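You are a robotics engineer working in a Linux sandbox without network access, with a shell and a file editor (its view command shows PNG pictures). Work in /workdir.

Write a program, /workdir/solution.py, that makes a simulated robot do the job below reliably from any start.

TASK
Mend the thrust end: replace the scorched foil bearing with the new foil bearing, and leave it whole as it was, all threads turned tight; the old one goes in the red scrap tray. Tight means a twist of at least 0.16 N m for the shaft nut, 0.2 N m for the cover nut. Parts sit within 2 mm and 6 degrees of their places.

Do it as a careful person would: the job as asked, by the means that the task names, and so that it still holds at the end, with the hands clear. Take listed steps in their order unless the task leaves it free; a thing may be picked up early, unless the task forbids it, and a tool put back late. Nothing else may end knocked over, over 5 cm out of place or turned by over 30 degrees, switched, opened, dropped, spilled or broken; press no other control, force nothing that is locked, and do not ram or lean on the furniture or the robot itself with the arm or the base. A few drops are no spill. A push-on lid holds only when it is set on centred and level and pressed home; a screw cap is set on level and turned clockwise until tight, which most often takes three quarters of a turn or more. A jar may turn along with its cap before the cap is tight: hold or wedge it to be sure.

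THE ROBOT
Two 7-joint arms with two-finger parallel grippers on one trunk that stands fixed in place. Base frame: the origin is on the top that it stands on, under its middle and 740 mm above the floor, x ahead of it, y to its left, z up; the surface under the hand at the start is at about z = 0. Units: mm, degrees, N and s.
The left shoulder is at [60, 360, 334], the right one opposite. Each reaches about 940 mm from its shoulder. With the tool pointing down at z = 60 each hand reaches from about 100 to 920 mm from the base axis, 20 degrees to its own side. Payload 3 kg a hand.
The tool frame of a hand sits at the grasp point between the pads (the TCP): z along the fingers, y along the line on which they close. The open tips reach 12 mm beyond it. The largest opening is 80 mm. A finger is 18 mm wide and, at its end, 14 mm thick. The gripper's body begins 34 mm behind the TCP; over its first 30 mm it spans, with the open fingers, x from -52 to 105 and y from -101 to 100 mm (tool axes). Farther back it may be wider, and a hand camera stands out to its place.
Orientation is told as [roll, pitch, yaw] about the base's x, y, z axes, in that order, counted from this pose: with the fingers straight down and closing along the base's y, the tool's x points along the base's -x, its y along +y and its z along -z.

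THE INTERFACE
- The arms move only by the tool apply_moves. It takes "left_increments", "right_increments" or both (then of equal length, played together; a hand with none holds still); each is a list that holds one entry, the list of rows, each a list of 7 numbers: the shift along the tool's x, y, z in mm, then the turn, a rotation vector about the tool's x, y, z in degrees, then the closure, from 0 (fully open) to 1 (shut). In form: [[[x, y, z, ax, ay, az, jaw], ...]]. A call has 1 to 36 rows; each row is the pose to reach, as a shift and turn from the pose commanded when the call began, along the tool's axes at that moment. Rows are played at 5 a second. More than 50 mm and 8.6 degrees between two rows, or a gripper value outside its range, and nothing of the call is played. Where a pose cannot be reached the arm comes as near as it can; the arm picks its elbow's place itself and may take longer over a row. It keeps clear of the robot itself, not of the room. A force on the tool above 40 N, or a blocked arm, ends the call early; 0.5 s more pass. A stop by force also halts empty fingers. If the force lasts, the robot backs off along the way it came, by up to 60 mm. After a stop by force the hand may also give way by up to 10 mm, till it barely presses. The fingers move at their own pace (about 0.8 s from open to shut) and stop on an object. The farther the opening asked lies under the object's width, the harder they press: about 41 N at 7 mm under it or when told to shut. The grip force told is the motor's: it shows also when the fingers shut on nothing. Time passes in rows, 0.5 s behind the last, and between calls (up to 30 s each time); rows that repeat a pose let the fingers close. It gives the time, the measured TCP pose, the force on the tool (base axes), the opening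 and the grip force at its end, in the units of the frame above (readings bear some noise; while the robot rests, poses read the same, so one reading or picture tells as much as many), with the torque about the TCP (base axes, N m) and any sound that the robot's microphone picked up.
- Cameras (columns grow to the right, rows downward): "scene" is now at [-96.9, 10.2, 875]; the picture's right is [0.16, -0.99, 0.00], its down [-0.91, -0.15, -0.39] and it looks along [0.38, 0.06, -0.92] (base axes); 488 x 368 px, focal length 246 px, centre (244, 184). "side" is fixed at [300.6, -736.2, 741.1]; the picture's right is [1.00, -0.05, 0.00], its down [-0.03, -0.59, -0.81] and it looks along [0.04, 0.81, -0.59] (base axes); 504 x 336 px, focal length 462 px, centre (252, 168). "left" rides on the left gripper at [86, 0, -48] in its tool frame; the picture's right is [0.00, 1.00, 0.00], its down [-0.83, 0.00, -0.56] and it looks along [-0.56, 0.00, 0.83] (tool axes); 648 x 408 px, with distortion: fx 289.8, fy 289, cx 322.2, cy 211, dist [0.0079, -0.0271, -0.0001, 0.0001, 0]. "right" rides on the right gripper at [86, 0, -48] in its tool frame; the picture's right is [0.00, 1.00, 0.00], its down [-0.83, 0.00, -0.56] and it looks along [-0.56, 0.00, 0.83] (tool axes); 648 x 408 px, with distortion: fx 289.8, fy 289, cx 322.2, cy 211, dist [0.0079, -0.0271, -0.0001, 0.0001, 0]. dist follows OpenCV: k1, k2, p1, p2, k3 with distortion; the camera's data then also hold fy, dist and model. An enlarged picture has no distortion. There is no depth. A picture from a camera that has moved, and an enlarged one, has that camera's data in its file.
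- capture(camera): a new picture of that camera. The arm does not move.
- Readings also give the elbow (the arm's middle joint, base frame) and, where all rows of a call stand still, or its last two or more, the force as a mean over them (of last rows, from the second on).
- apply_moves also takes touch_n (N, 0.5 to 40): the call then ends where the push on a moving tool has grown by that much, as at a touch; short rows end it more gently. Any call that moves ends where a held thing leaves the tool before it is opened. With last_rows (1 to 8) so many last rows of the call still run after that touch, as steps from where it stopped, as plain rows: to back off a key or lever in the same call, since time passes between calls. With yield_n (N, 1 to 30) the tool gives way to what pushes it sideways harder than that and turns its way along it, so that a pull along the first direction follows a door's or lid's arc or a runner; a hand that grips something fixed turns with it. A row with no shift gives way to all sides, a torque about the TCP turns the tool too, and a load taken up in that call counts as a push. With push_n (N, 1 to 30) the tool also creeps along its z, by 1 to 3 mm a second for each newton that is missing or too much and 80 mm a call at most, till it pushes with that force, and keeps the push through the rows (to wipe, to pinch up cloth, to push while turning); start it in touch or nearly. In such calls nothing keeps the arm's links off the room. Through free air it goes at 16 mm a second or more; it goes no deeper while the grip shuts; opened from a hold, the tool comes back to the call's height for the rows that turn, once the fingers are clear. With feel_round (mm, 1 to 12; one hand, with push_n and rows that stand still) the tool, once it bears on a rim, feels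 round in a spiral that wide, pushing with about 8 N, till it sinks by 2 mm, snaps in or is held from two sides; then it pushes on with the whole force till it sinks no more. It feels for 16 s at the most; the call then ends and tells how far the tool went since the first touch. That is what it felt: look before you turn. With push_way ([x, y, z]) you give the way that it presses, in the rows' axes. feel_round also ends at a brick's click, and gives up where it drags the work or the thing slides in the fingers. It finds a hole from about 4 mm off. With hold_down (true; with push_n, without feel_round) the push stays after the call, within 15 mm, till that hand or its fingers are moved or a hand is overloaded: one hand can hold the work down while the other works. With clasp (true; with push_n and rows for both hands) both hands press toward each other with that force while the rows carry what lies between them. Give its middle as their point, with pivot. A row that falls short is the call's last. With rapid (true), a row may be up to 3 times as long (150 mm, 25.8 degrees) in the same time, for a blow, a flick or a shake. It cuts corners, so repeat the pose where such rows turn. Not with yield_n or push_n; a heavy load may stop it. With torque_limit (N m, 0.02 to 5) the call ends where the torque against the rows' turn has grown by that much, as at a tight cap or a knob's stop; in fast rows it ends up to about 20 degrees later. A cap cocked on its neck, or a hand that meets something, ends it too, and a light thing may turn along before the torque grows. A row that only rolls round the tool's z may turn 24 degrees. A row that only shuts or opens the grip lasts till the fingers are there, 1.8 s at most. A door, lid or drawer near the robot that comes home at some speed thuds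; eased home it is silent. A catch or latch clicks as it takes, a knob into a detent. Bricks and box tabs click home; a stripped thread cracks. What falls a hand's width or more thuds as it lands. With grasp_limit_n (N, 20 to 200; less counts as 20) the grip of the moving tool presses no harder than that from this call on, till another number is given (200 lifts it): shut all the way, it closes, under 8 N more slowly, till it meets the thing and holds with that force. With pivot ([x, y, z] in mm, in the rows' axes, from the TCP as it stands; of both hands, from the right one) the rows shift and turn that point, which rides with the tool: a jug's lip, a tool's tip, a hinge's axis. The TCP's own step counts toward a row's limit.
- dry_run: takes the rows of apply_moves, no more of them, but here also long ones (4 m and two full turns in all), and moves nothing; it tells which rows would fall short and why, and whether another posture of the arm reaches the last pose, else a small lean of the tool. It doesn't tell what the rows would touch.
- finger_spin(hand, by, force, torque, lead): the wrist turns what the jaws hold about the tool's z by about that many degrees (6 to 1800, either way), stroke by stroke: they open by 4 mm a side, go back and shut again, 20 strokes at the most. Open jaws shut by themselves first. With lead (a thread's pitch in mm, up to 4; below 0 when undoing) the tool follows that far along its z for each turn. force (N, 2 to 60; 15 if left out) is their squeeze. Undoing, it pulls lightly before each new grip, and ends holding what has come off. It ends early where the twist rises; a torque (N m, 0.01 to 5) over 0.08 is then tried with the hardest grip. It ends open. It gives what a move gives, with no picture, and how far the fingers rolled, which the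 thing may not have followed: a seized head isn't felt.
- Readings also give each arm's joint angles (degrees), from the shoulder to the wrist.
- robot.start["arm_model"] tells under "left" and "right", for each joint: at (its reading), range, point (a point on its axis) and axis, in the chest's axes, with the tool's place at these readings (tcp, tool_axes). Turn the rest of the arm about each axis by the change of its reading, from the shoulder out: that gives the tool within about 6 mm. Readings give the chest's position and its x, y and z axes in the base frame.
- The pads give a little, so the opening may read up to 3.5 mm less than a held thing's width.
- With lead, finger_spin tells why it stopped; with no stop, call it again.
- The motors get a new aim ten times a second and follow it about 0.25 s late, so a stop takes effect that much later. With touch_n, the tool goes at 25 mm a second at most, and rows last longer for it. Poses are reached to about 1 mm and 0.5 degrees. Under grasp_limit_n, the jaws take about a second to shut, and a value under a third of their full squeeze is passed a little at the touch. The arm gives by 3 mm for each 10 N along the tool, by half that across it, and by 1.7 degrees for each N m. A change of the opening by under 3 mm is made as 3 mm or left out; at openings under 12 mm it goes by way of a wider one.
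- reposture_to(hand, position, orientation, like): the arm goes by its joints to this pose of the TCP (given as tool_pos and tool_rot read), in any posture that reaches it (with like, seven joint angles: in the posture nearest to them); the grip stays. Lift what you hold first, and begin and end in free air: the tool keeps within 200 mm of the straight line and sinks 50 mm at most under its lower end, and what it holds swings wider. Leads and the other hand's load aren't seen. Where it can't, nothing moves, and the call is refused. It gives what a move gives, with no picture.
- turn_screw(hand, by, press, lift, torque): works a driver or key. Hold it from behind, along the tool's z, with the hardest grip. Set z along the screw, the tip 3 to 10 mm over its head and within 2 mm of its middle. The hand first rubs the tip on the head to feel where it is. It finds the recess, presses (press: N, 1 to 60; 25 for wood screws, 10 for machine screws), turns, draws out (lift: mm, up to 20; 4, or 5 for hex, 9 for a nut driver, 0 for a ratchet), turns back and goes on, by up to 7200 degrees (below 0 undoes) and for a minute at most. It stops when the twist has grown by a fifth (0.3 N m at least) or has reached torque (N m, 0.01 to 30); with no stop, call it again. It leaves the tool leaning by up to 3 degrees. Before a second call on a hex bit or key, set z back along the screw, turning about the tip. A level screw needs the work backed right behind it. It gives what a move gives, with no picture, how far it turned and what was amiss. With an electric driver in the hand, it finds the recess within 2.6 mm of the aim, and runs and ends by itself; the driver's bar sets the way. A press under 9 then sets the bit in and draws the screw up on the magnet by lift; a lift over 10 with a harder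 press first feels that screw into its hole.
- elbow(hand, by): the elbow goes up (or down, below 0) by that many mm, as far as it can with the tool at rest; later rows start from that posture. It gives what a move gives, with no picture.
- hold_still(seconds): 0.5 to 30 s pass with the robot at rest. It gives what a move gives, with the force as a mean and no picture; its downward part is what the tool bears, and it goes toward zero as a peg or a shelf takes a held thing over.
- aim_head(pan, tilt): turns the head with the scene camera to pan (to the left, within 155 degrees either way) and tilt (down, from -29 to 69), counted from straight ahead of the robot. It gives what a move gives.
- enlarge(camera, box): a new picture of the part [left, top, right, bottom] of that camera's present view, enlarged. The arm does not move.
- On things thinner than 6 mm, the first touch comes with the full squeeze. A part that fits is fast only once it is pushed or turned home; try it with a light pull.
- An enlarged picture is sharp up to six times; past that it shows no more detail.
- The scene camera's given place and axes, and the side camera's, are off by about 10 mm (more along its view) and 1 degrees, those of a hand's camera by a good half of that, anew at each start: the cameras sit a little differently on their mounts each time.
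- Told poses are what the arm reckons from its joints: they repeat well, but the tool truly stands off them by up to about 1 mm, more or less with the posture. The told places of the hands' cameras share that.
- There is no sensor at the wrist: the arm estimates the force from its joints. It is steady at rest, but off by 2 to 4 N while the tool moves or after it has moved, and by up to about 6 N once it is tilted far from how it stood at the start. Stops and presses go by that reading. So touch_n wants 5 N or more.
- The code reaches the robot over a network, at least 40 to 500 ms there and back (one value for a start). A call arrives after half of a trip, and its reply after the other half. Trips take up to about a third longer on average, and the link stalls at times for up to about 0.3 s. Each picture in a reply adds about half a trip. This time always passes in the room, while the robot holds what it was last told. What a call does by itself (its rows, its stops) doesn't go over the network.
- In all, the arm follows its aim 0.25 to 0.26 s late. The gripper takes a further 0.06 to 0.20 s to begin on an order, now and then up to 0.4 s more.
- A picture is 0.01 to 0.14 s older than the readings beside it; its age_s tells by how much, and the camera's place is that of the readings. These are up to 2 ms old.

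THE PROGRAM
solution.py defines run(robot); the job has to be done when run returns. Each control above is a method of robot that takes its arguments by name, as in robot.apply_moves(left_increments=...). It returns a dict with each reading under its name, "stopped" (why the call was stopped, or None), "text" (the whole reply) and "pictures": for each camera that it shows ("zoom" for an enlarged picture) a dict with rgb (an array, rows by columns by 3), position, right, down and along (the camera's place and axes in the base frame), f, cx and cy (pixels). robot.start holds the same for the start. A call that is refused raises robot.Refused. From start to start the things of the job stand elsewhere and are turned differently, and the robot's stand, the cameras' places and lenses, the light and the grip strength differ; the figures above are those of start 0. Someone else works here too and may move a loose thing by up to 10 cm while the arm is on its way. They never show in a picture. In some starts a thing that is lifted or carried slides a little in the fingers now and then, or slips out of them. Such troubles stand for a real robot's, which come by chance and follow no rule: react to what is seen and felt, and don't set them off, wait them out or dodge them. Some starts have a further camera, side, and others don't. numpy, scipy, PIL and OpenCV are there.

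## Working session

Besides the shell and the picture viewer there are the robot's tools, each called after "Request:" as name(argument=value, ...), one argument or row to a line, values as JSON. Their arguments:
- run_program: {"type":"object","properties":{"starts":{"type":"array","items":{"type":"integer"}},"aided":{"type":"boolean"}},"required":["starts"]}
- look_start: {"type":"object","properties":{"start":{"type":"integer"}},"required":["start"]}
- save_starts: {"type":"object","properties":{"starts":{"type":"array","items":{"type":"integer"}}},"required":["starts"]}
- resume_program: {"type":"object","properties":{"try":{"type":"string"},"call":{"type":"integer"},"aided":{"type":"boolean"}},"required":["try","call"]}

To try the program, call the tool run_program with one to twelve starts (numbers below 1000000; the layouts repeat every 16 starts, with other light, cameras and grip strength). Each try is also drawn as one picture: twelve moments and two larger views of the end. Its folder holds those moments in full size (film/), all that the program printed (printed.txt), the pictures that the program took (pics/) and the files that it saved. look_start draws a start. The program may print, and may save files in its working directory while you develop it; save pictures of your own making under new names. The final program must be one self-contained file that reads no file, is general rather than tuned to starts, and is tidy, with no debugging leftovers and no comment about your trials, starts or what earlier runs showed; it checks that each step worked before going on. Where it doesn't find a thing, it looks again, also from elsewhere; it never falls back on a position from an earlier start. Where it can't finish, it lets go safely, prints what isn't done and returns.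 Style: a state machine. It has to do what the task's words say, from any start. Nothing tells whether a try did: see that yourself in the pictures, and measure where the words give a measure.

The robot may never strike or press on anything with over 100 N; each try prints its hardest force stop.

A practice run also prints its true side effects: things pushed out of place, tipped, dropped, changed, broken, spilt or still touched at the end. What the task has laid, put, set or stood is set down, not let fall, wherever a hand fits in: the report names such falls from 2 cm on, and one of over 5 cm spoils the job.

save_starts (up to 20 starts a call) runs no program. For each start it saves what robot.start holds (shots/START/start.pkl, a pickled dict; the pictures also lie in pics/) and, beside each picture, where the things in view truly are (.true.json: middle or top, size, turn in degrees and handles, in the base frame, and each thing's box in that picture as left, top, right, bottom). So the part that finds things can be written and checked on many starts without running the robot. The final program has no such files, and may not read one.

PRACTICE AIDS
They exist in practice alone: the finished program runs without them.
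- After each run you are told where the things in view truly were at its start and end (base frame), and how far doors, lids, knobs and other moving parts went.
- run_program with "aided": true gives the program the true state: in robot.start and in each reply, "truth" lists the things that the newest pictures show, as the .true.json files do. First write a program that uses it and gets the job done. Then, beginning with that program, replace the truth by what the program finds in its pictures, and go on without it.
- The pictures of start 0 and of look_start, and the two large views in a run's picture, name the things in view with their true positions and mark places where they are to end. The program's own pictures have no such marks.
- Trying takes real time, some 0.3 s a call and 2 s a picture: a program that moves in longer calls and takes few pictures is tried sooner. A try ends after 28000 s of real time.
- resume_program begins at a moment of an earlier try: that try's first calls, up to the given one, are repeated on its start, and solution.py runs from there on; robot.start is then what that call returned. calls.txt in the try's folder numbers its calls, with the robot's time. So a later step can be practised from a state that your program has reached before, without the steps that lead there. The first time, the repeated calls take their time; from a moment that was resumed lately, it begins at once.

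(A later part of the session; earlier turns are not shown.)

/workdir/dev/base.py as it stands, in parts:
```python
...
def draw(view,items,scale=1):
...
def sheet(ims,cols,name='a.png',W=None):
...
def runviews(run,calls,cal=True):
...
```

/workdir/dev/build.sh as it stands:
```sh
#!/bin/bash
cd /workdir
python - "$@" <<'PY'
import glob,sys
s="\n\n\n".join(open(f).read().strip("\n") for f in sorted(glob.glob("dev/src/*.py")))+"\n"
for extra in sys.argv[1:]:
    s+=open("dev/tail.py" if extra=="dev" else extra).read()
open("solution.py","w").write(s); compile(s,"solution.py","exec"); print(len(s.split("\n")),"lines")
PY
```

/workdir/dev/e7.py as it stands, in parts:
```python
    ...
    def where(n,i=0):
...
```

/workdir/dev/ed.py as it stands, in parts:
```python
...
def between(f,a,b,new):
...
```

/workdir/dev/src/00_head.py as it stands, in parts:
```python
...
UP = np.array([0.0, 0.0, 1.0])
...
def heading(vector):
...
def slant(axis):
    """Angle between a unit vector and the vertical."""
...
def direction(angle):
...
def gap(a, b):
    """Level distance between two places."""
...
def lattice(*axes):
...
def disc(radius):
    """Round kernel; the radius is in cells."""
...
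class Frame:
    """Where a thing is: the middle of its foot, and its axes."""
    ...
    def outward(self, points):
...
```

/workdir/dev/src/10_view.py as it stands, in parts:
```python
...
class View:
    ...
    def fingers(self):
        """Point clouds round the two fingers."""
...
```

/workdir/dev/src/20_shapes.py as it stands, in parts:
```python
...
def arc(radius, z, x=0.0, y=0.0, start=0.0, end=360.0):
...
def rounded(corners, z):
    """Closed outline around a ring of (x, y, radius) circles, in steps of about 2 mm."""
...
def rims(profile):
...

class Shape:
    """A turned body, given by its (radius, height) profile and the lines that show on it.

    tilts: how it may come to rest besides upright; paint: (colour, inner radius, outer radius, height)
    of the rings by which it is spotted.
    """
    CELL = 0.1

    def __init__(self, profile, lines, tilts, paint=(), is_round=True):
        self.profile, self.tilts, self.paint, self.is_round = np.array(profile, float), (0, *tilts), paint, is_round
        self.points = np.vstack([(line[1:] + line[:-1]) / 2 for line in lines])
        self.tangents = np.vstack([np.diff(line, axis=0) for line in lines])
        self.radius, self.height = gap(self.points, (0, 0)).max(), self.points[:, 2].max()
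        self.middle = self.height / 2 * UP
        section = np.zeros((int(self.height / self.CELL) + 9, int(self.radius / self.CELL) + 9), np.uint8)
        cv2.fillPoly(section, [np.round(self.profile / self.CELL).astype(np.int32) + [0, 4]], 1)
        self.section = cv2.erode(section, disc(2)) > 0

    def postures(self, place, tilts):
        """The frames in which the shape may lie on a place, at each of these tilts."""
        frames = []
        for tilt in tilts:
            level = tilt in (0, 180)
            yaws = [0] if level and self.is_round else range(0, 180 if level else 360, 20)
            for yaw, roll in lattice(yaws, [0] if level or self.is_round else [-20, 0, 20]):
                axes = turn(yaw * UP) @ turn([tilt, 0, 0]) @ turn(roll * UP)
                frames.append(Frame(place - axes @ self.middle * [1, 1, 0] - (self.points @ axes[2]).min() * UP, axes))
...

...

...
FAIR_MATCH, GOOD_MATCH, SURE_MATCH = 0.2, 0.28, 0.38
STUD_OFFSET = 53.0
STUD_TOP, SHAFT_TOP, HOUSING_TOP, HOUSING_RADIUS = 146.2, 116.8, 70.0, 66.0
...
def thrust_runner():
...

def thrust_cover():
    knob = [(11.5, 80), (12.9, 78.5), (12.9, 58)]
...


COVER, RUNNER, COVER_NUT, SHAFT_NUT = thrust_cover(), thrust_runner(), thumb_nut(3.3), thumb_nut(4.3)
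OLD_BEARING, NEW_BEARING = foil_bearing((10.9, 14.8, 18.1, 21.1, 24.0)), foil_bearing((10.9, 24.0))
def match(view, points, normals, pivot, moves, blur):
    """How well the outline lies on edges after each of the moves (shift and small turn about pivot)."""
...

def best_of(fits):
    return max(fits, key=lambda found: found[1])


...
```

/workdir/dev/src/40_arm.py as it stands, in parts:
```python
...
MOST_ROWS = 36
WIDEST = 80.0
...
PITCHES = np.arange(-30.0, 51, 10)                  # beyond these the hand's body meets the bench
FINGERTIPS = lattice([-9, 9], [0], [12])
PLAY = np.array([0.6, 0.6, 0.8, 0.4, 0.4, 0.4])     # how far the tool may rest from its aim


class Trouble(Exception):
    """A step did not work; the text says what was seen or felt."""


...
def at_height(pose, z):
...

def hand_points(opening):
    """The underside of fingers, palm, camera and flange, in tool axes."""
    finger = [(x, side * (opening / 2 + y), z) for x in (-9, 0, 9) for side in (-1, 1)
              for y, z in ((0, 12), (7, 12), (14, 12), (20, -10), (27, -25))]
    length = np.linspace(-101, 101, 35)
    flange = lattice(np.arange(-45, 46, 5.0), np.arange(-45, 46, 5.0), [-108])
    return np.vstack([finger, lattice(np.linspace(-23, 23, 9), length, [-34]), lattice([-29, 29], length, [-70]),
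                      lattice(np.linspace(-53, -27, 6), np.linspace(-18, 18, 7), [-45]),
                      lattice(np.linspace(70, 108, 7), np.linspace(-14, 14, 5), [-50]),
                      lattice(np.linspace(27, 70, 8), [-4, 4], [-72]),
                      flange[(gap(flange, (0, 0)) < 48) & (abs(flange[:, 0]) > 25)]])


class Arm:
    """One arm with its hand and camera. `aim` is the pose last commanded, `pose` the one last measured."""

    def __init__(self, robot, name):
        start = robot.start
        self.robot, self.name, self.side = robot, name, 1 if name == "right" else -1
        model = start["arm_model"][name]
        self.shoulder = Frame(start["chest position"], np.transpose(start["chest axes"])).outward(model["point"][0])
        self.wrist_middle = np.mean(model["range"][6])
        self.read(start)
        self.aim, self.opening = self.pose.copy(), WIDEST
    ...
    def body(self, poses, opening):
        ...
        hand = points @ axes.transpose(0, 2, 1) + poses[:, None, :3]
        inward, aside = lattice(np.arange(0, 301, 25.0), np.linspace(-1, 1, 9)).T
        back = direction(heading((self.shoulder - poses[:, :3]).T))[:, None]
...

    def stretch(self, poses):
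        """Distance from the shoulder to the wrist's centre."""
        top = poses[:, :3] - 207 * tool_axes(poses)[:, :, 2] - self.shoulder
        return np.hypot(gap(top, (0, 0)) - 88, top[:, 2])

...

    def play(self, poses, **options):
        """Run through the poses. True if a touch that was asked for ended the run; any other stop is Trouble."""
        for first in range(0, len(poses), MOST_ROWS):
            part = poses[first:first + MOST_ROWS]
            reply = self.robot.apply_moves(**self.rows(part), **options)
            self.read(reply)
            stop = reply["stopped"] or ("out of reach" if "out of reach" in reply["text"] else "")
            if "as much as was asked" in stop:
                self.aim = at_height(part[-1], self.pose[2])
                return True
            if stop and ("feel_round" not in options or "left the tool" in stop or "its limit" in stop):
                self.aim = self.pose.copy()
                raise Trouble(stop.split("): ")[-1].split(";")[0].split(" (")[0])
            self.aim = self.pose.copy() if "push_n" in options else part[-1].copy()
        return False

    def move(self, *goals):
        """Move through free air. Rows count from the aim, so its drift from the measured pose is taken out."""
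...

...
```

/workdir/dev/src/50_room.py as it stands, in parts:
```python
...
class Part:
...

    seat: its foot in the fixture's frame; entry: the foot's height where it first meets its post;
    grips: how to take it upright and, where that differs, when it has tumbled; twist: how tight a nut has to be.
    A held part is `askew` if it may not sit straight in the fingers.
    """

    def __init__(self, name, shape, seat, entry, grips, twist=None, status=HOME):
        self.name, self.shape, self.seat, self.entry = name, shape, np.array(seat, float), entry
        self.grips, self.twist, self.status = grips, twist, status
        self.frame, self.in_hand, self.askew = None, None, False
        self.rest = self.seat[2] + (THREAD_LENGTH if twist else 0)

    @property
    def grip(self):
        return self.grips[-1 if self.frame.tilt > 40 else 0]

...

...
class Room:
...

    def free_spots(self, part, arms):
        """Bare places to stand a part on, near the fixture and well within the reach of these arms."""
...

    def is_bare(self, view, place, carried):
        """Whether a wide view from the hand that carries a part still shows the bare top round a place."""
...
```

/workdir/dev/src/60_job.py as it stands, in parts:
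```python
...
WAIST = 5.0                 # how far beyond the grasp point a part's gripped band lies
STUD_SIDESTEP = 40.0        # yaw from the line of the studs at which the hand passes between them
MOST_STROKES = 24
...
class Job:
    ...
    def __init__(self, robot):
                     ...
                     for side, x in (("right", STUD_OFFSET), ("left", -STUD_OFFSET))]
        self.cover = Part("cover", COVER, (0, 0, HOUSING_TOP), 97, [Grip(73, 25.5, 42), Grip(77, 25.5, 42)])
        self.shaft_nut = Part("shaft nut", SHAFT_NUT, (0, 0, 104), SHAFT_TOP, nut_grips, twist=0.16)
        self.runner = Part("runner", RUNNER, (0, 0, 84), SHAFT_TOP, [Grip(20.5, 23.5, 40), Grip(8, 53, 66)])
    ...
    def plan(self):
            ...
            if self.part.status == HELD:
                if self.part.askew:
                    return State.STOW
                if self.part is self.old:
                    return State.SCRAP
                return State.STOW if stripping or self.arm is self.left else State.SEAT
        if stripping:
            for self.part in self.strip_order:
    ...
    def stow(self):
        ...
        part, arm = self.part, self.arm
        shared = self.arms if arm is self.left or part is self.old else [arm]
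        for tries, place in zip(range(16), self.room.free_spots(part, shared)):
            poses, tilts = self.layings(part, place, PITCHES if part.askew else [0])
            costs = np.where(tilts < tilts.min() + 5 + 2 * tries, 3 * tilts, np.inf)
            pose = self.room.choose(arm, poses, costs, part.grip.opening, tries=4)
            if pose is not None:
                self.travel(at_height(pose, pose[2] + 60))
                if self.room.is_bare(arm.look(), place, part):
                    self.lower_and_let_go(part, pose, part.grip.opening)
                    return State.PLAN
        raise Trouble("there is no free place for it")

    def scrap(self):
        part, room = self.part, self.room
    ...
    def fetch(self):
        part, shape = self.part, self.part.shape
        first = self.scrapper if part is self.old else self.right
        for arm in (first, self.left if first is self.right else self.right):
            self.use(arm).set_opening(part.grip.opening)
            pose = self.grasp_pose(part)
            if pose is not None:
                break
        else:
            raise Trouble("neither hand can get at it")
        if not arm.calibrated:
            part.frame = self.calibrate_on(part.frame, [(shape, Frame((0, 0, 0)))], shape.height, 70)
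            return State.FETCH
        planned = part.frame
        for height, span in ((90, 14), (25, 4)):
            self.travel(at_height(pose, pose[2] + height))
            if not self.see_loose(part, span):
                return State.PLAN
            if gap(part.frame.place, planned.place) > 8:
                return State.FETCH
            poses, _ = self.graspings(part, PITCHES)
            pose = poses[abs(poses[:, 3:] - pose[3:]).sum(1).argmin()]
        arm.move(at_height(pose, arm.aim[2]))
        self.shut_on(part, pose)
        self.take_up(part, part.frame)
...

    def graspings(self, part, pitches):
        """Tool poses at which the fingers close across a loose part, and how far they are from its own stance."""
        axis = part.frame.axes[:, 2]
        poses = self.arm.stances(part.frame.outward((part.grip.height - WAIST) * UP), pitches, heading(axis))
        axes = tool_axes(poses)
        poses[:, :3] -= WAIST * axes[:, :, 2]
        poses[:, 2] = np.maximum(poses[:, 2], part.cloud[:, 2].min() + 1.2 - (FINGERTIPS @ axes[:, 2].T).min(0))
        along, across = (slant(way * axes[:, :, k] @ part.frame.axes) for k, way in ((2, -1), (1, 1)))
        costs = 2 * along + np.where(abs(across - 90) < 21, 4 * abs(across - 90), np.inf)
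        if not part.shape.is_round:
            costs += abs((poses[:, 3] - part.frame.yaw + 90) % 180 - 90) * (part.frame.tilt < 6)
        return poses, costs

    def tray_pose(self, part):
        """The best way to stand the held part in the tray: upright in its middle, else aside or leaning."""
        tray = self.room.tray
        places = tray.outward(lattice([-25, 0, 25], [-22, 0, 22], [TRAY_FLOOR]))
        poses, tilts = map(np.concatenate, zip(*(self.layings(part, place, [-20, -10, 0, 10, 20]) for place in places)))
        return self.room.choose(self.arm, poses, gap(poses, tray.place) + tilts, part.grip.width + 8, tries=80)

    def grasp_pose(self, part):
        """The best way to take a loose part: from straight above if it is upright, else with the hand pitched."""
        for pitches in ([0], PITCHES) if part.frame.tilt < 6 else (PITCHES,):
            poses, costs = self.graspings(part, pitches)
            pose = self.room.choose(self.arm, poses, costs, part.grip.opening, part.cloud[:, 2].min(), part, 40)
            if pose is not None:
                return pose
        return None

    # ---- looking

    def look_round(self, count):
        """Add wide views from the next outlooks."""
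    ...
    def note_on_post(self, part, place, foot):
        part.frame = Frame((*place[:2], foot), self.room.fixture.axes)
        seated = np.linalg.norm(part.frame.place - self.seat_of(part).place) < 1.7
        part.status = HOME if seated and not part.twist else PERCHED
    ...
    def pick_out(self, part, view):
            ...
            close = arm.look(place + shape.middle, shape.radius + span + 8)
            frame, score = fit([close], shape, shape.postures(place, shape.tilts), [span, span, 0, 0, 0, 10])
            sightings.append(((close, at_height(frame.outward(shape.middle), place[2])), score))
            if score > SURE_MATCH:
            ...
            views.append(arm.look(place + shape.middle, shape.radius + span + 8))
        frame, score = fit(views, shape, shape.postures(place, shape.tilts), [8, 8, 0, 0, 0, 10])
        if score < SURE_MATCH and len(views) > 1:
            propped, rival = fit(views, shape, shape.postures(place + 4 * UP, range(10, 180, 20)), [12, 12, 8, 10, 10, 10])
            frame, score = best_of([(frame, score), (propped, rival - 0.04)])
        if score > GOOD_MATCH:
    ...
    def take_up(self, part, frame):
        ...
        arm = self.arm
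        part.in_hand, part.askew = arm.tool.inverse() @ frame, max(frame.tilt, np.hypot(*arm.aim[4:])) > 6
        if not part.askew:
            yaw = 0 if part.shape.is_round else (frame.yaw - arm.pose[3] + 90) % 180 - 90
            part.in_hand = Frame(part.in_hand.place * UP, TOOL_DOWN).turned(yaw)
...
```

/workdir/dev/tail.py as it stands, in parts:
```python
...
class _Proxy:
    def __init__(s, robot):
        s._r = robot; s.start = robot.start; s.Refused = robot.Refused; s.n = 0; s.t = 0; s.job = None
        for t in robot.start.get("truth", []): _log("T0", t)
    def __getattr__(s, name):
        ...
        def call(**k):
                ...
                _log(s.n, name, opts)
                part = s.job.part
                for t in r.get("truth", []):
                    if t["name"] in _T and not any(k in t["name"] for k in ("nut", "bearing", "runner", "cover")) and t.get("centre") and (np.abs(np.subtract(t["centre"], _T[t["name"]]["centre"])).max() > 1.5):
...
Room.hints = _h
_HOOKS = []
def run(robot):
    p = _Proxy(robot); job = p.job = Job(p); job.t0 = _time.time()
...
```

```bash
cd /workdir; rm -rf dev/src_v2; cp -r dev/src dev/src_v2; python - <<'E'
import sys; sys.path.insert(0,'dev'); from ed import *
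between(S,"class Shape:","    def postures(",'''class Shape:
    """A turned body, given by its (radius, height) profile and the lines that show on it.

    tilts: how it may come to rest besides upright; paint: (colour, inner radius, outer radius, height)
    of the rings by which it is spotted.
    """
    CELL = 0.1
    is_round = True

    def __init__(self, profile, lines, tilts, paint=()):
        self.profile, self.tilts, self.paint = np.array(profile, float), (0, *tilts), paint
        self.points = np.vstack([(line[1:] + line[:-1]) / 2 for line in lines])
        self.tangents = np.vstack([np.diff(line, axis=0) for line in lines])
        self.radius, self.height = gap(self.points, (0, 0)).max(), self.points[:, 2].max()
        self.middle = self.height / 2 * UP
        section = np.zeros((int(self.height / self.CELL) + 9, int(self.radius / self.CELL) + 9), np.uint8)
        cv2.fillPoly(section, [np.round(self.profile / self.CELL).astype(np.int32) + [0, 4]], 1)
        self.section = cv2.erode(section, disc(2)) > 0
        grid = lattice(*[np.arange(-self.radius, self.radius, 4)] * 2, np.arange(1, self.height, 4))
        self.solid = np.vstack([self.points[::2], grid[self.contains(grid)]])

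    def unrest(self, tilts):
        """The cost of letting go at these tilts: best nearly upright, else near a low tilt at which it rests."""
        return np.where(tilts < 25, tilts, 30 + (self.tilts + 2 * abs(tilts[..., None] - self.tilts)).min(-1))

''')
between(S,"def thrust_cover():","COVER, RUNNER,",'''class Cover(Shape):
    """A cup, mouth down, under a flange with two ears and a knob."""
    is_round = False

    def __init__(self):
        knob, mouth = [(11.5, 80), (12.9, 78.5), (12.9, 58)], [(33.5, 0), (29.7, 0)]
        flange = [line for z in (52, 58) for line in (
            rounded([(-STUD_OFFSET, 0, 13), (0, 0, 35), (STUD_OFFSET, 0, 13)], z),
            arc(3.5, z, -STUD_OFFSET), arc(3.5, z, STUD_OFFSET))]
        super().__init__([(0, 80), *knob, (33.5, 58), (33.5, 52), *mouth, (29.7, 52), (0, 52)],
                         rims(knob + mouth) + flange, (88, 135), [("dark", 0, 10, 80), ("blue", 22, 32, 58)])

    def contains(self, points):
        x, y, z = np.moveaxis(abs(points - 55 * UP), -1, 0)
        along = np.clip(x - 0.456 * y, 0, STUD_OFFSET)
        in_flange = (z < 2.8) & (np.hypot(x - along, y) < 34.7 - 22 * along / STUD_OFFSET)
        return super().contains(points) | in_flange & (np.hypot(x - STUD_OFFSET, y) > 3.8)


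''')
sub(S,"= thrust_cover(), thrust_runner()","= Cover(), thrust_runner()")
E
cat > dev/t14.py <<'E'
exec(open('/workdir/dev/base.py').read())
ims=[]
for run,calls,place in(('022_start6',[327,330],(315,-525,0)),('022_start6',[334],(315,-525,0)),('022_start6',[341,347],(345,-500,0)),('022_start8',[139,343],(7,156,0)),('022_start6',[309,311],(420,-491,0)),('022_start6',[325],(707,-330,0)),('022_start6',[344],(342,-112,8))):
    vs=runviews(run,calls); t=time.time()
    f,s=fit(vs,COVER,COVER.postures(np.array(place,float),COVER.tilts),[25,25,0,0,0,10]); f2,s2=fit(vs,COVER,[f],[3,3,3,10,10,10])
    print(run,calls,f.place,round(f.tilt),round(s,2),'|',f2.place,round(f2.tilt,1),round(s2,2),round(time.time()-t,1)); ims.append(draw(vs[-1],[(COVER,f2)],1.5))
sheet(ims[:6],3,W=560); print(len(COVER.solid),len(COVER_NUT.solid))
E
python dev/t14.py
```

```text
022_start6 [327, 330] [ 336.29 -510.25   65.74] 135 0.4 | [ 336.43 -510.34   64.11] 134.7 0.54 5.3
022_start6 [334] [ 340.24 -515.04   65.74] 135 0.36 | [ 336.48 -510.13   64.65] 134.6 0.56 3.3
022_start6 [341, 347] [ 355.54 -475.49   65.74] 135 0.44 | [ 356.97 -476.33   65.94] 135.0 0.54 6.3
022_start8 [139, 343] [ 27.94 136.78  65.74] 135 0.32 | [ 32.04 142.9   64.99] 134.3 0.49 6.4
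022_start6 [309, 311] [ 420.03 -491.03    0.  ] 0 0.54 | [ 419.96 -490.64   -0.33] 0.2 0.54 6.2
022_start6 [325] [ 701.54 -319.04   33.47] 88 0.19 | [ 696.09 -328.03   21.42] 80.0 0.16 3.0
022_start6 [344] [330.62 -96.96  41.47] 88 0.32 | [336.19 -85.04  31.67] 87.3 0.33 3.5
1879 283
```

View /workdir/pics/a.png

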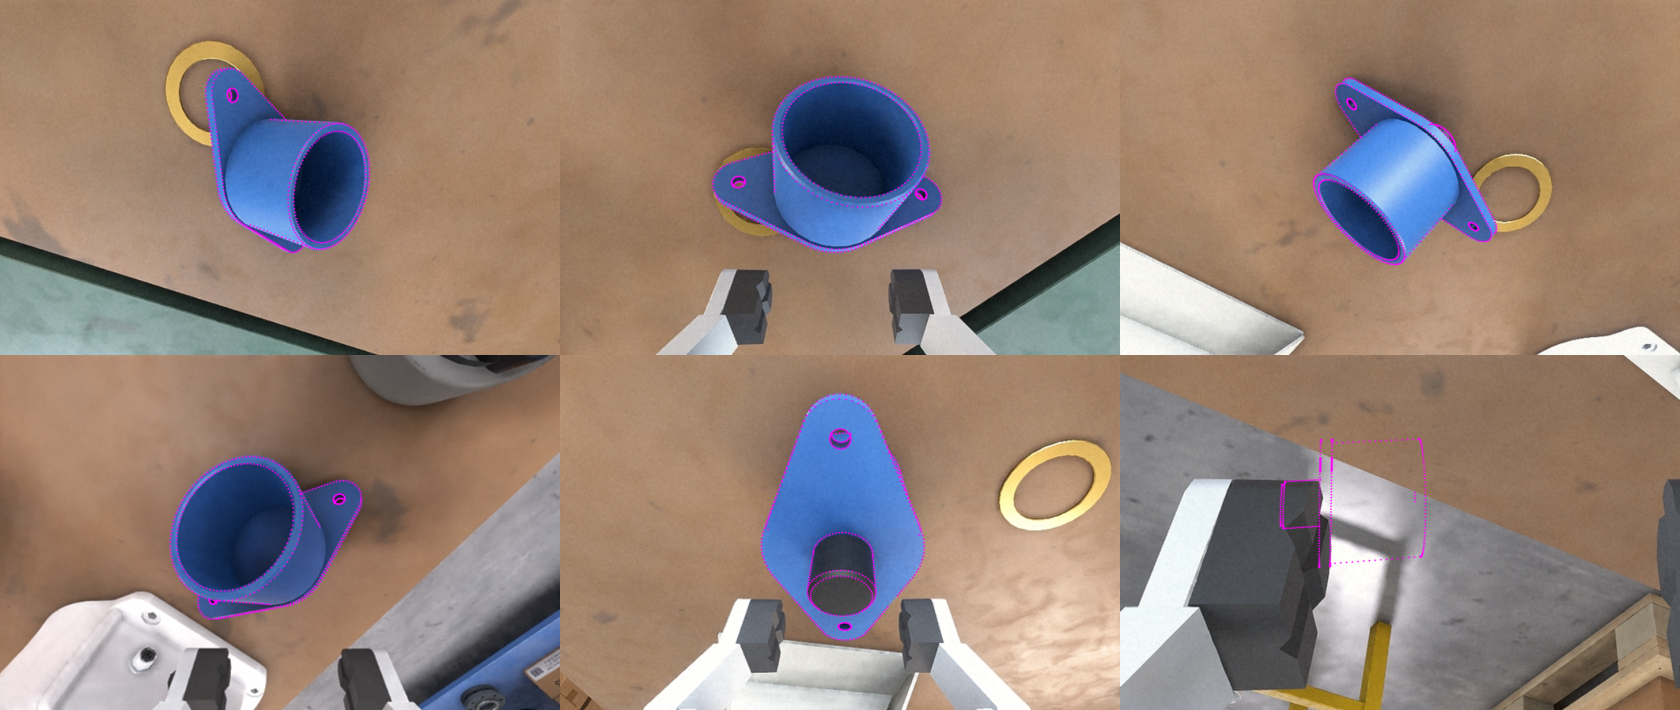

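```bash
cd /workdir; python - <<'E'
import sys; sys.path.insert(0,'dev'); from ed import *
between(A,"def hand_points(opening):","class Arm:",'''def hand_points(opening):
    """Points on the fingers, palm, camera and flange, in tool axes."""
    finger = [(x, side * (opening / 2 + y), z) for x in (-9, 0, 9) for side in (-1, 1)
              for y, z in ((0, 12), (7, 12), (14, 12), (20, -10), (27, -25))]
    length = np.linspace(-101, 101, 35)
    flange = lattice(np.arange(-45, 46, 5.0), np.arange(-45, 46, 5.0), [-108])
    return np.vstack([finger, lattice(np.linspace(-23, 23, 9), length, [-34]), lattice([-29, 29], length, [-70]),
                      lattice(np.linspace(-53, -27, 6), np.linspace(-18, 18, 7), [-45]),
                      lattice(np.linspace(70, 108, 7), np.linspace(-14, 14, 5), [-50]),
                      lattice(np.linspace(27, 70, 8), [-4, 4], [-72]),
                      flange[(gap(flange, (0, 0)) < 48) & (abs(flange[:, 0]) > 25)],
                      *(arc(48, z)[::9] for z in (-150, -200, -250, -290))])


def hand_meets(pose, opening, solid):
    """Whether the open hand would brush a cloud of points on its way straight down to a pose."""
    x, y, z = np.moveaxis((solid - pose[:3] - np.arange(0, 61, 12)[:, None, None] * UP) @ tool_axes(pose), -1, 0)
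    front = np.interp(x, (-58, -56, -27, -25, 25, 27, 66, 68, 110, 112), np.repeat([-200, -45, -34, -72, -50], 2)[np.r_[0, 2:10, 0]])
    at_finger = (abs(x) < 10.5) & (abs(y) > opening / 2 - 1) & (abs(y) < opening / 2 + 27) & (z < 13.5)
    return (at_finger | (z < front + 2)).any()


''')
sub(A,"""    front = np.interp(x, (-58, -56, -27, -25, 25, 27, 66, 68, 110, 112), np.repeat([-200, -45, -34, -72, -50], 2)[np.r_[0, 2:10, 0]])
""","""    front = np.array([-np.inf, -45, -34, -72, -50, -np.inf])[np.digitize(x, (-56, -25, 25, 68, 110))]
""")
between(A,"        inward, aside = lattice(np.arange(0, 301","    def stretch(",'''        up, back = -axes[:, :, 2], direction(heading((self.shoulder - poses[:, :3]).T))
        side = np.cross(up, back) / np.linalg.norm(np.cross(up, back), axis=1, keepdims=True)
        wrist_axes = np.stack([np.cross(side, up), side, up], 1)
        wrist = poses[:, None, :3] + WRIST_POINTS @ wrist_axes
        forearm = (poses[:, :3] + WRIST_CENTRE @ wrist_axes)[:, None] + FOREARM_POINTS @ np.stack(
            [back, np.cross(UP, back), np.broadcast_to(UP, back.shape)], 1)
        return np.concatenate([hand, wrist, forearm], 1)

''')
sub(A,"""FINGERTIPS = lattice([-9, 9], [0], [12])
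""","""FINGERTIPS = lattice([-9, 9], [0], [12])
WRIST_CENTRE = np.array([88.0, 0.0, 207.0])         # from the grasp point: toward the shoulder, aside, up the hand
WRIST_POINTS = np.array([(inward, aside * half, up) for aside in np.linspace(-1, 1, 9) for inward, half, up in (
    (0, 50, 152), (25, 90, 152), (50, 130, 152), (75, 130, 152), (100, 130, 152), (127, 130, 168), (143, 130, 207))])
FOREARM_POINTS = np.array([(inward, aside, max(inward - 72, 0) / 2 - 55)
                           for inward, aside in lattice(np.arange(35, 215, 25), np.linspace(-130, 130, 9))])
""")
sub(A,"""        top = poses[:, :3] - 207 * tool_axes(poses)[:, :, 2] - self.shoulder
        return np.hypot(gap(top, (0, 0)) - 88, top[:, 2])""","""        top = poses[:, :3] - WRIST_CENTRE[2] * tool_axes(poses)[:, :, 2] - self.shoulder
        return np.hypot(gap(top, (0, 0)) - WRIST_CENTRE[0], top[:, 2])""")
between(A,"    def play(self, poses, **options):","    def move(self",'''    def play(self, poses, **options):
        """Run through the poses. True if a touch or a push met something; any other stop is Trouble."""
        for first in range(0, len(poses), MOST_ROWS):
            part = poses[first:first + MOST_ROWS]
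            reply = self.robot.apply_moves(**self.rows(part), **options)
            self.read(reply)
            stop = reply["stopped"] or ("out of reach" if "out of reach" in reply["text"] else "")
            if stop and (not options or any(words in stop for words in ("left the tool", "out of reach", "blocked"))):
                self.aim = self.pose.copy()
                raise Trouble(stop.split("): ")[-1].split(";")[0].split(" (")[0])
            if stop or "push_n" in options:
                self.aim = self.pose.copy() if "push_n" in options else at_height(part[-1], self.pose[2])
                return True
            self.aim = part[-1].copy()
        return False

''')
# parts
sub(R,"""    grips: how to take it upright and, where that differs, when it has tumbled; twist: how tight a nut has to be.
    A held part is `askew` if it may not sit straight in the fingers.""","""    grips: how to take it upright, then other ways for when it has tumbled; twist: how tight a nut has to be.
    A held part is `askew` if it may not sit straight in the fingers.""")
sub(R,"""        self.grips, self.twist, self.status = grips, twist, status
""","""        self.grips, self.grip, self.twist, self.status = grips, grips[0], twist, status
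""")
between(R,"    @property\n    def grip(self):","    @property\n    def cloud","")
between(R,"    def free_spots(","    def is_bare(",'''    def free_spots(self, part, arms, saved_for=None):
        """Bare places to stand a part on: near the fixture, with room to work, and well within reach of these arms.

        The best place for the part `saved_for` is left free.
        """
        cells, radius = CELLS[::4, ::4], part.shape.radius
        room, headroom = (CELL * cv2.distanceTransform(free.astype(np.uint8), cv2.DIST_L2, 5)[::4, ::4]
                          for free in (self.bare, self.unknown < 45))
        good = (room > radius + 20) & (gap(cells, self.fixture.place) > 130 + radius) & (self.robot_gap(cells) > 120)
        good &= gap(cells, self.tray.place) > 110 + radius
        taken = [(other, other.frame.place) for other in self.loose_parts()]
        taken += zip([saved_for], self.free_spots(saved_for, arms)) if saved_for else []
        for other, place in taken:
            good &= gap(cells, place) > radius + other.shape.radius + 45
        costs = (gap(cells, self.fixture.place) + 1.5 * np.maximum(radius + 120 - headroom, 0)
                 + 2 * np.maximum(radius + 180 - self.robot_gap(cells), 0))
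        for arm in arms:
            good &= (gap(cells, arm.shoulder) > 280) & (gap(cells, arm.shoulder) < 620)
            costs += 1.5 * np.maximum(335 - gap(cells, arm.shoulder), 0)
        while good.any():
            place = cells[good][costs[good].argmin()]
            good &= gap(cells, place) > 45
            yield place

''')
# job
sub(J,"""        self.cover = Part("cover", COVER, (0, 0, HOUSING_TOP), 97, [Grip(73, 25.5, 42), Grip(77, 25.5, 42)])
""","""        cover_grips = [Grip(73, 25.5, 42), Grip(80, 25.5, 42), Grip(18, 65.5, WIDEST), Grip(32, 65.5, WIDEST)]
        self.cover = Part("cover", COVER, (0, 0, HOUSING_TOP), 97, cover_grips)
""")
sub(J,"""                if self.part.askew:
                    return State.STOW
                if self.part is self.old:
                    return State.SCRAP
                return State.STOW if stripping or self.arm is self.left else State.SEAT
""","""                if self.part is self.old:
                    return State.SCRAP
                return State.STOW if stripping or self.part.askew or self.arm is self.left else State.SEAT
""")
between(J,"        shared = self.arms if arm is self.left","        raise Trouble(\"there is no free place",'''        shared = self.arms if arm is self.left or part is self.old else [arm]
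        saved_for = self.cover if part in self.nuts and self.cover.status in ON_POST else None
        for tries, place in zip(range(16), self.room.free_spots(part, shared, saved_for)):
            poses, tilts = self.layings(part, place, PITCHES if part.askew else [0])
            unrest = part.shape.unrest(tilts)
            costs = np.where(unrest < unrest.min() + 12 + 2 * tries, 3 * unrest + 0.3 * np.hypot(*poses.T[4:]), np.inf)
            pose = self.room.choose(arm, poses, costs, part.grip.opening, tries=6)
            if pose is not None:
                self.travel(at_height(pose, pose[2] + 45))
                if self.room.is_bare(arm.look(), place, part):
                    self.lower_and_let_go(part, pose, part.grip.opening)
                    return State.PLAN
''')
between(J,"        first = self.scrapper if part is self.old","        arm.move(at_height(pose, arm.aim[2]))\n        self.shut_on",'''        first = self.scrapper if part is self.old else self.right
        for arm in (first, self.left if first is self.right else self.right):
            self.use(arm)
            pose = self.grasp_pose(part)
            if pose is not None:
                break
        else:
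            raise Trouble("neither hand can get at it")
        if not arm.calibrated:
            part.frame = self.calibrate_on(part.frame, [(shape, Frame((0, 0, 0)))], shape.height, 70)
            return State.FETCH
        arm.set_opening(part.grip.opening)
        planned = part.frame
        for height, span in ((90, 14), (25, 4)):
            self.travel(at_height(pose, part.cloud[:, 2].max() + height))
            if not self.see_loose(part, span):
                return State.PLAN
            if gap(part.frame.place, planned.place) > 8 or slant(part.frame.axes[:, 2] @ planned.axes) > 8:
                return State.FETCH
            poses = self.graspings(part, PITCHES)
            pose = poses[abs(poses[:, 3:] - pose[3:]).sum(1).argmin()]
''')
between(J,"    def graspings(","    def tray_pose(",'''    def graspings(self, part, pitches):
        """Tool poses at which the fingers close across a loose part."""
        axis = part.frame.axes[:, 2]
        poses = self.arm.stances(part.frame.outward((part.grip.height - WAIST) * UP), pitches, heading(axis))
        axes = tool_axes(poses)
        poses[:, :3] -= WAIST * axes[:, :, 2]
        poses[:, 2] = np.maximum(poses[:, 2], part.cloud[:, 2].min() + 1.2 - (FINGERTIPS @ axes[:, 2].T).min(0))
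        return poses[abs(axes[:, :, 1] @ axis) < 0.36]

    def grasp_costs(self, part, poses):
        """How far each grasp is from square on the part, and from one that can stand it upright."""
        axis, solid = part.frame.axes[:, 2] @ tool_axes(poses), part.frame.outward(part.shape.solid)
        tilts = slant(axis @ tool_axes(self.arm.stances(poses[0, :3], PITCHES)[:len(PITCHES)]).transpose(0, 2, 1))
        costs = 3 * part.shape.unrest(tilts).min(0) + 0.5 * np.hypot(*poses.T[4:]) + 230 * abs(axis[:, 1])
        if not part.shape.is_round and part.frame.tilt < 6:
            costs += abs((poses[:, 3] - part.frame.yaw + 90) % 180 - 90)
        return np.where([hand_meets(pose, part.grip.opening, solid) for pose in poses], np.inf, costs)

''')
between(J,"    def grasp_pose(self, part):","    # ---- looking",'''    def grasp_pose(self, part):
        """Pick the grip and pose to take a loose part: from straight above if it can, else with the hand pitched."""
        ways = [(part.grips[0], [0])] if part.frame.tilt < 6 else []
        for above in part.cloud[:, 2].min() + np.array([0, LOW_THINGS]):
            for part.grip, pitches in ways + [(grip, PITCHES) for grip in part.grips]:
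                poses = self.graspings(part, pitches)
                pose = self.room.choose(self.arm, poses, self.grasp_costs(part, poses), part.grip.opening, above, part)
                if pose is not None:
                    return pose
        return None

''')
sub(J,"""STUD_SIDESTEP = 40.0""","""LOW_THINGS = 15.0           # up to this height the map can't tell how high a thing is
STUD_SIDESTEP = 40.0""")
sub(J,"""        part.frame = Frame((*place[:2], foot), self.room.fixture.axes)
""","""        part.frame, part.grip = Frame((*place[:2], foot), self.room.fixture.axes), part.grips[0]
""")
sub(J,"""max(frame.tilt, np.hypot(*arm.aim[4:])) > 6
""","""max(frame.tilt, np.hypot(*arm.aim[4:])) > 6
        part.askew |= part.grip is not part.grips[0]
""")
sub(J,"""            frame, score = fit([close], shape, shape.postures(place, shape.tilts), [span, span, 0, 0, 0, 10])
""","""            frame, score = fit_lying([close], shape, place, span)
""")
sub(J,"""        frame, score = fit(views, shape, shape.postures(place, shape.tilts), [8, 8, 0, 0, 0, 10])
""","""        frame, score = fit_lying(views, shape, place, 8)
""")
sub(J,"(propped, rival - 0.04)","(propped, rival - PROPPED_HANDICAP)")
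sub(S,'''def best_of(fits):''','''def fit_lying(views, shape, place, span):
    """Best frame of a shape that has fallen within `span` of a place, and its match."""
    frame, score = fit(views, shape, shape.postures(place, shape.tilts), [span, span, 0, 0, 0, 10])
    propped, rival = fit(views, shape, [frame], [4, 4, 3, 10, 10, 10 * (not shape.is_round)])
    return best_of([(frame, score), (propped, rival - PROPPED_HANDICAP)])


def best_of(fits):''')
sub(S,"STUD_OFFSET = 53.0","PROPPED_HANDICAP = 0.04     # by how much a free fit has to beat one of a thing at rest on the level\nSTUD_OFFSET = 53.0")
E
cat > dev/t15.py <<'E'
exec(open('/workdir/dev/base.py').read())
class Fake:
    class Refused(Exception): pass
    def __init__(s,n): s.start=pickle.load(open(f'/workdir/shots/{n}/start.pkl','rb'))
    def dry_run(s,**k): return dict(text="every row is in reach")
def mkjob(run):
    d=glob.glob(f'/workdir/runs/{run}*')[0]; r=pickle.load(open(d+'/room.pkl','rb')); j=Job(Fake(int(run.split('start')[1])%16)); R=j.room
    R.bare,R.unknown=r['bare'],r['unknown'].astype(np.float32)
    for k,v in r['frames'].items(): setattr(R,k,Frame(*v))
    for p in j.strip_order: p.frame=j.seat_of(p)
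    m=re.search(r'== MAP.*?fit NEW_BEARING \[([^\]]*)\]',open(d+'/log.txt').read(),re.S); j.new.frame=Frame([float(v) for v in m[1].split()]); j.new.status=LOOSE
    j.left.parked=True; return j
if __name__=='__main__':
  for run in sys.argv[1:]:
    j=mkjob(run); out=[]
    for p in j.strip_order[:5]:
        pl=next(j.room.free_spots(p,[j.right],j.cover if p in j.nuts else None)); p.frame=Frame(pl); p.status=LOOSE; out.append(f'{p.name.split()[0]} {pl[:2]}')
    print(run,*out)
  j=mkjob(sys.argv[1]); 
  for p in (j.cover,j.shaft_nut,j.runner,j.new):
    for tilt in p.shape.tilts:
        p.frame=p.shape.postures(np.array([380,-280.,0]),[tilt])[0 if tilt in(0,180) else 4]; p.status=LOOSE; t=time.time()
        pose=j.grasp_pose(p)
        if pose is None: print(p.name,tilt,None); continue
        arm=j.right; arm.tool=Frame(pose[:3],tool_axes(pose)); arm.aim=pose; j.take_up(p,p.frame)
        poses,tilts=j.layings(p,np.array([380,-280.,0]),PITCHES); u=p.shape.unrest(tilts); k=u.argmin()
        print(p.name,tilt,p.grip,pose,'->',round(tilts[k]),f'{time.time()-t:.1f}s'); arm.load=None; arm.aim=at_height(pose,300)
    p.status=LOST
E
python dev/t15.py 022_start0 022_start1 022_start2 022_start3 022_start6 022_start8
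```

```text
022_start0 right [ 380. -110.] left [ 350. -210.] cover [370. 140.] shaft [400.   0.] runner [ 390. -320.]
022_start1 right [250. 150.] left [370. 150.] cover [ 340. -180.] shaft [310. 190.] runner [450.  90.]
022_start2 right [230. 110.] left [ 330. -160.] cover [360. 140.] shaft [400.   0.] runner [150. 140.]
022_start3 right [330. 100.] left [ 290. -170.] cover [ 390. -300.] shaft [320. 180.] runner [ 380. -160.]
022_start6 right [300. 110.] left [320. 180.] cover [130. 160.] shaft [ 320. -160.] runner [400. 150.]
022_start8 right [230. 110.] left [ 350. -150.] cover [360. 140.] shaft [400. -70.] runner [ 340. -240.]
cover 0 Grip(height=73, width=25.5, opening=42) [ 380. -280.   73.    0.    0.    0.] -> 0 0.1s
cover 88 Grip(height=73, width=25.5, opening=42) [ 389.57 -306.3    40.84  110.     -0.     -0.  ] -> 38 0.1s
cover 135 Grip(height=18, width=65.5, opening=80.0) [ 373.47 -262.06   61.55  110.     -0.     -0.  ] -> 85 0.3s
shaft nut 0 Grip(height=14.5, width=25, opening=34) [ 380.  -280.    14.5  100.    -0.    -0. ] -> 0 0.1s
shaft nut 50 Grip(height=14.5, width=25, opening=34) [ 382.36 -280.42   17.14  170.      1.74    9.85] -> 0 0.1s
shaft nut 90 Grip(height=14.5, width=25, opening=34) [ 384.43 -280.78   17.31  170.      5.21   29.54] -> 10 0.1s
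shaft nut 180 Grip(height=14.5, width=25, opening=34) [ 382.5  -280.     16.09  180.      0.     30.  ] -> 100 0.1s
runner 0 Grip(height=20.5, width=23.5, opening=40) [ 380.  -280.    20.5  180.    -0.    -0. ] -> 0 0.1s
runner 135 Grip(height=8, width=53, opening=66) [ 377.59 -279.57   24.83  170.      5.21   29.54] -> 55 0.2s
runner 180 Grip(height=8, width=53, opening=66) [ 381.71 -280.     21.7   180.      0.     20.  ] -> 140 0.2s
new bearing 0 Grip(height=30.5, width=49, opening=62) [ 380.  -280.    30.5  180.    -0.    -0. ] -> 0 0.1s
new bearing 65 Grip(height=30.5, width=49, opening=62) [ 390.23 -281.8    31.58  170.      1.74    9.85] -> 5 0.1s
new bearing 90 Grip(height=30.5, width=49, opening=62) [ 392.02 -282.12   29.68  170.      3.47   19.7 ] -> 20 0.1s
new bearing 180 Grip(height=30.5, width=49, opening=62) [ 382.5  -280.     16.09  180.      0.     30.  ] -> 100 0.1s
```

```bash
cd /workdir; python - <<'E'
import sys; sys.path.insert(0,'dev'); from ed import *
between(J,"    def grasp_pose(self, part):","    # ---- looking",'''    def grasp_pose(self, part):
        """Pick the grip and pose to take a loose part: from straight above if it can, else with the hand pitched."""
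        ways = []
        for part.grip in part.grips:
            poses = self.graspings(part, PITCHES)
            ways.append((part.grip, poses, self.grasp_costs(part, poses)))
        grip, poses, costs = ways[0]
        plain = [(grip, poses, np.where(poses[:, 4:].any(1), np.inf, costs))] if part.frame.tilt < 6 else []
        for above in part.cloud[:, 2].min() + np.array([0, LOW_THINGS]):
            for part.grip, poses, costs in plain + sorted(ways, key=lambda way: way[2].min()):
                pose = self.room.choose(self.arm, poses, costs, part.grip.opening, above, part)
                if pose is not None:
                    return pose
        return None

''')
sub(R,"""                 + 2 * np.maximum(radius + 180 - self.robot_gap(cells), 0))""","""                 + np.maximum(radius + 60 - room, 0) + 3 * np.maximum(radius + 180 - self.robot_gap(cells), 0))""")
E
python dev/t15.py 022_start0 022_start1 022_start2 022_start3 022_start6 022_start8 | head -9
cat > dev/drop.py <<'E'


# ---- development only: drop things on purpose to practise the recovery
MOST_STEPS = 900
_plan = Job.plan
_BUDGET = Counter()
def _sabotage(job):
    arm, part, room, rng = job.arm, job.part, job.room, job.rng
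    near_post = gap(arm.aim, room.fixture.place) < 80
    if near_post or part is job.old:
        place = next(room.free_spots(part, [arm], job.cover if part in job.nuts and job.cover.status in ON_POST else None))
        poses, _ = job.layings(part, place, [0]); goal = room.choose(arm, poses, 0, part.grip.opening); goal[2] += 45
    else:
        goal = room.choose(arm, job.seatings(part, job.yaws_on_post(part)), 0, part.grip.opening, FIXTURE_TOP)
        goal[2] += max(part.entry, SHAFT_TOP) - part.rest + 16
    poses = arm.path(arm.aim, room.route(arm, goal), 30, 8.2)
    k = int(rng.integers(1, len(poses))); kind = "plain"
    if rng.random() < 0.6:
        for _ in range(12):
            p = poses[int(rng.integers(1, len(poses)))].copy()
            p[4:] = rng.uniform(25, 70) * direction(rng.uniform(0, 360))[:2]
            p[2] = room.clear_heights(arm, p[None])[0] + rng.uniform(10, 50)
            if gap(p, room.fixture.place) > 100 and arm.reaches(room.route(arm, p)):
                job.travel(p); poses, k, kind = [p] * 4, 0, "tilted"; break
    while k > 30:
        arm.play(poses[:20]); poses, k = poses[20:], k - 20
    poses = (poses + poses[-1:] * 4)[:k + 4]
    rows = arm.rows(poses)
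    for row in rows[arm.name + "_increments"][0][k:]: row[6] = max(1 - (part.grip.width + 12) / 80, 0)
    _log("DROP", part.name, kind, "at", poses[k])
    arm.read(job.robot.apply_moves(**rows)); arm.aim = arm.pose.copy()
    if kind == "tilted":
        up = at_height(arm.aim, arm.aim[2] + 60); arm.opening = arm.width; arm.load = None; arm.move(up); arm.load = part
    arm.read(job.robot.apply_moves(**{arm.name + "_increments": [[[0, 0, 0, 0, 0, 0, 1]] * 2]})); arm.opening = 0
    job.resume = State.PLAN
    return State.RECOVER
def _pl(job):
    state = _plan(job)
    if state in (State.STOW, State.SEAT, State.SCRAP) and not job.part.askew and job.arm is job.right:
        key = (job.part, job.old.status in ON_POST)
        if _BUDGET[key] < (1 if key[1] else DROPS.get(job.part.name, 1)) and (job.part.name in DROPS):
            _BUDGET[key] += 1
            job.troubles.clear()
            return _sabotage(job)
    return state
Job.plan = _pl
DROPS = {"new bearing": 2, "scorched bearing": 1, "runner": 2, "shaft nut": 2, "cover": 2, "right cover nut": 1, "left cover nut": 1}
_HOOKS.append(lambda job, robot: setattr(job, "rng", np.random.default_rng(int(abs(robot.start["right_tool_pos"][0] * 77 + robot.start["left_tool_pos"][1] * 13)) + SEED)))
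SEED = 0
E
cat > dev/drops.py <<'E'
import sys,glob,re
for d in sorted(glob.glob(f'/workdir/runs/{sys.argv[1]}_start*'),key=lambda x:int(x.split('start')[1])):
    L=open(d+'/log.txt').read().split('\n'); n=0; print('#',d.split('/')[-1]); cur=None; out=[]
    for l in L:
        m=re.match(r'(\d+) ',l)
        if m: n=int(m[1])
        if l.startswith('DROP'): out.append(f'\n [{n}] '+re.sub(r' at .*','',l[5:])+':')
        elif l.startswith('!!'): out.append(f'\n    !{n} '+l[3:90])
        elif l.startswith('LIES') and out: out.append(' '+l[5:])
    print(''.join(out).lstrip('\n'))
E
python - <<'E'
s=open('/workdir/dev/tail.py').read()
s=s.replace('''_HOOKS = []
''','''_pick = Job.pick_out
def _pk(s, part, view):
    r = _pick(s, part, view)
    if r:
        mid = part.frame.outward(part.shape.middle); word = {"scorched bearing": "scorched", "new bearing": "new foil"}.get(part.name, part.name.replace("right ", "").replace("left ", ""))
        ts = [t for t in s.robot.seen if word in t["name"] and (word != "cover" or "nut" not in t["name"])]
        t = min(ts, key=lambda t: gap(t["centre"], mid)) if ts else None
        _log(f"LIES {part.name.split()[0][:5]}({mid[0]:.0f},{mid[1]:.0f},{mid[2]:.0f})t{part.frame.tilt:.0f}" + ("?" if t is None else "" if np.linalg.norm(t["centre"] - mid) < 3.5 and abs(t["tilt"] - part.frame.tilt) < 8 else f"WRONG{t['centre']}t{t['tilt']}"))
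    return r
Job.pick_out = _pk
_HOOKS = []
''')
s=s.replace('''                part = s.job.part
''','''                part = s.job.part; s.seen = r.get("truth", [])
''').replace("s.job = None","s.job = None; s.seen = []")
open('/workdir/dev/tail.py','w').write(s)
E
dev/build.sh; python dev/lint.py | grep -v "^attrs\|^unused"; dev/build.sh dev dev/drop.py; grep -n "part.grip\b" dev/src/60_job.py | head -0
```

```text
022_start0 right [ 350. -210.] left [ 380. -110.] cover [370. 140.] shaft [400.   0.] runner [ 390. -320.]
022_start1 right [290. 170.] left [370. 170.] cover [ 340. -180.] shaft [ 230. -110.] runner [440. 120.]
022_start2 right [230. 120.] left [ 330. -160.] cover [360. 140.] shaft [400.   0.] runner [ 340. -250.]
022_start3 right [330. 110.] left [ 290. -170.] cover [ 390. -300.] shaft [330. 190.] runner [ 380. -160.]
022_start6 right [250. 120.] left [320. 140.] cover [ 450. -500.] shaft [ 290. -170.] runner [160. 140.]
022_start8 right [230. 120.] left [ 340. -170.] cover [360. 140.] shaft [ 380. -110.] runner [ 370. -250.]
cover 0 Grip(height=73, width=25.5, opening=42) [ 380. -280.   73.    0.    0.    0.] -> 0 0.4s
cover 88 Grip(height=80, width=25.5, opening=42) [ 393.27 -316.47   39.3   -70.     46.98   17.1 ] -> 8 0.2s
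cover 135 Grip(height=18, width=65.5, opening=80.0) [ 373.47 -262.06   61.55  110.     -0.     -0.  ] -> 85 0.2s
1585 lines
undefined set()
long [918]
1718 lines
```

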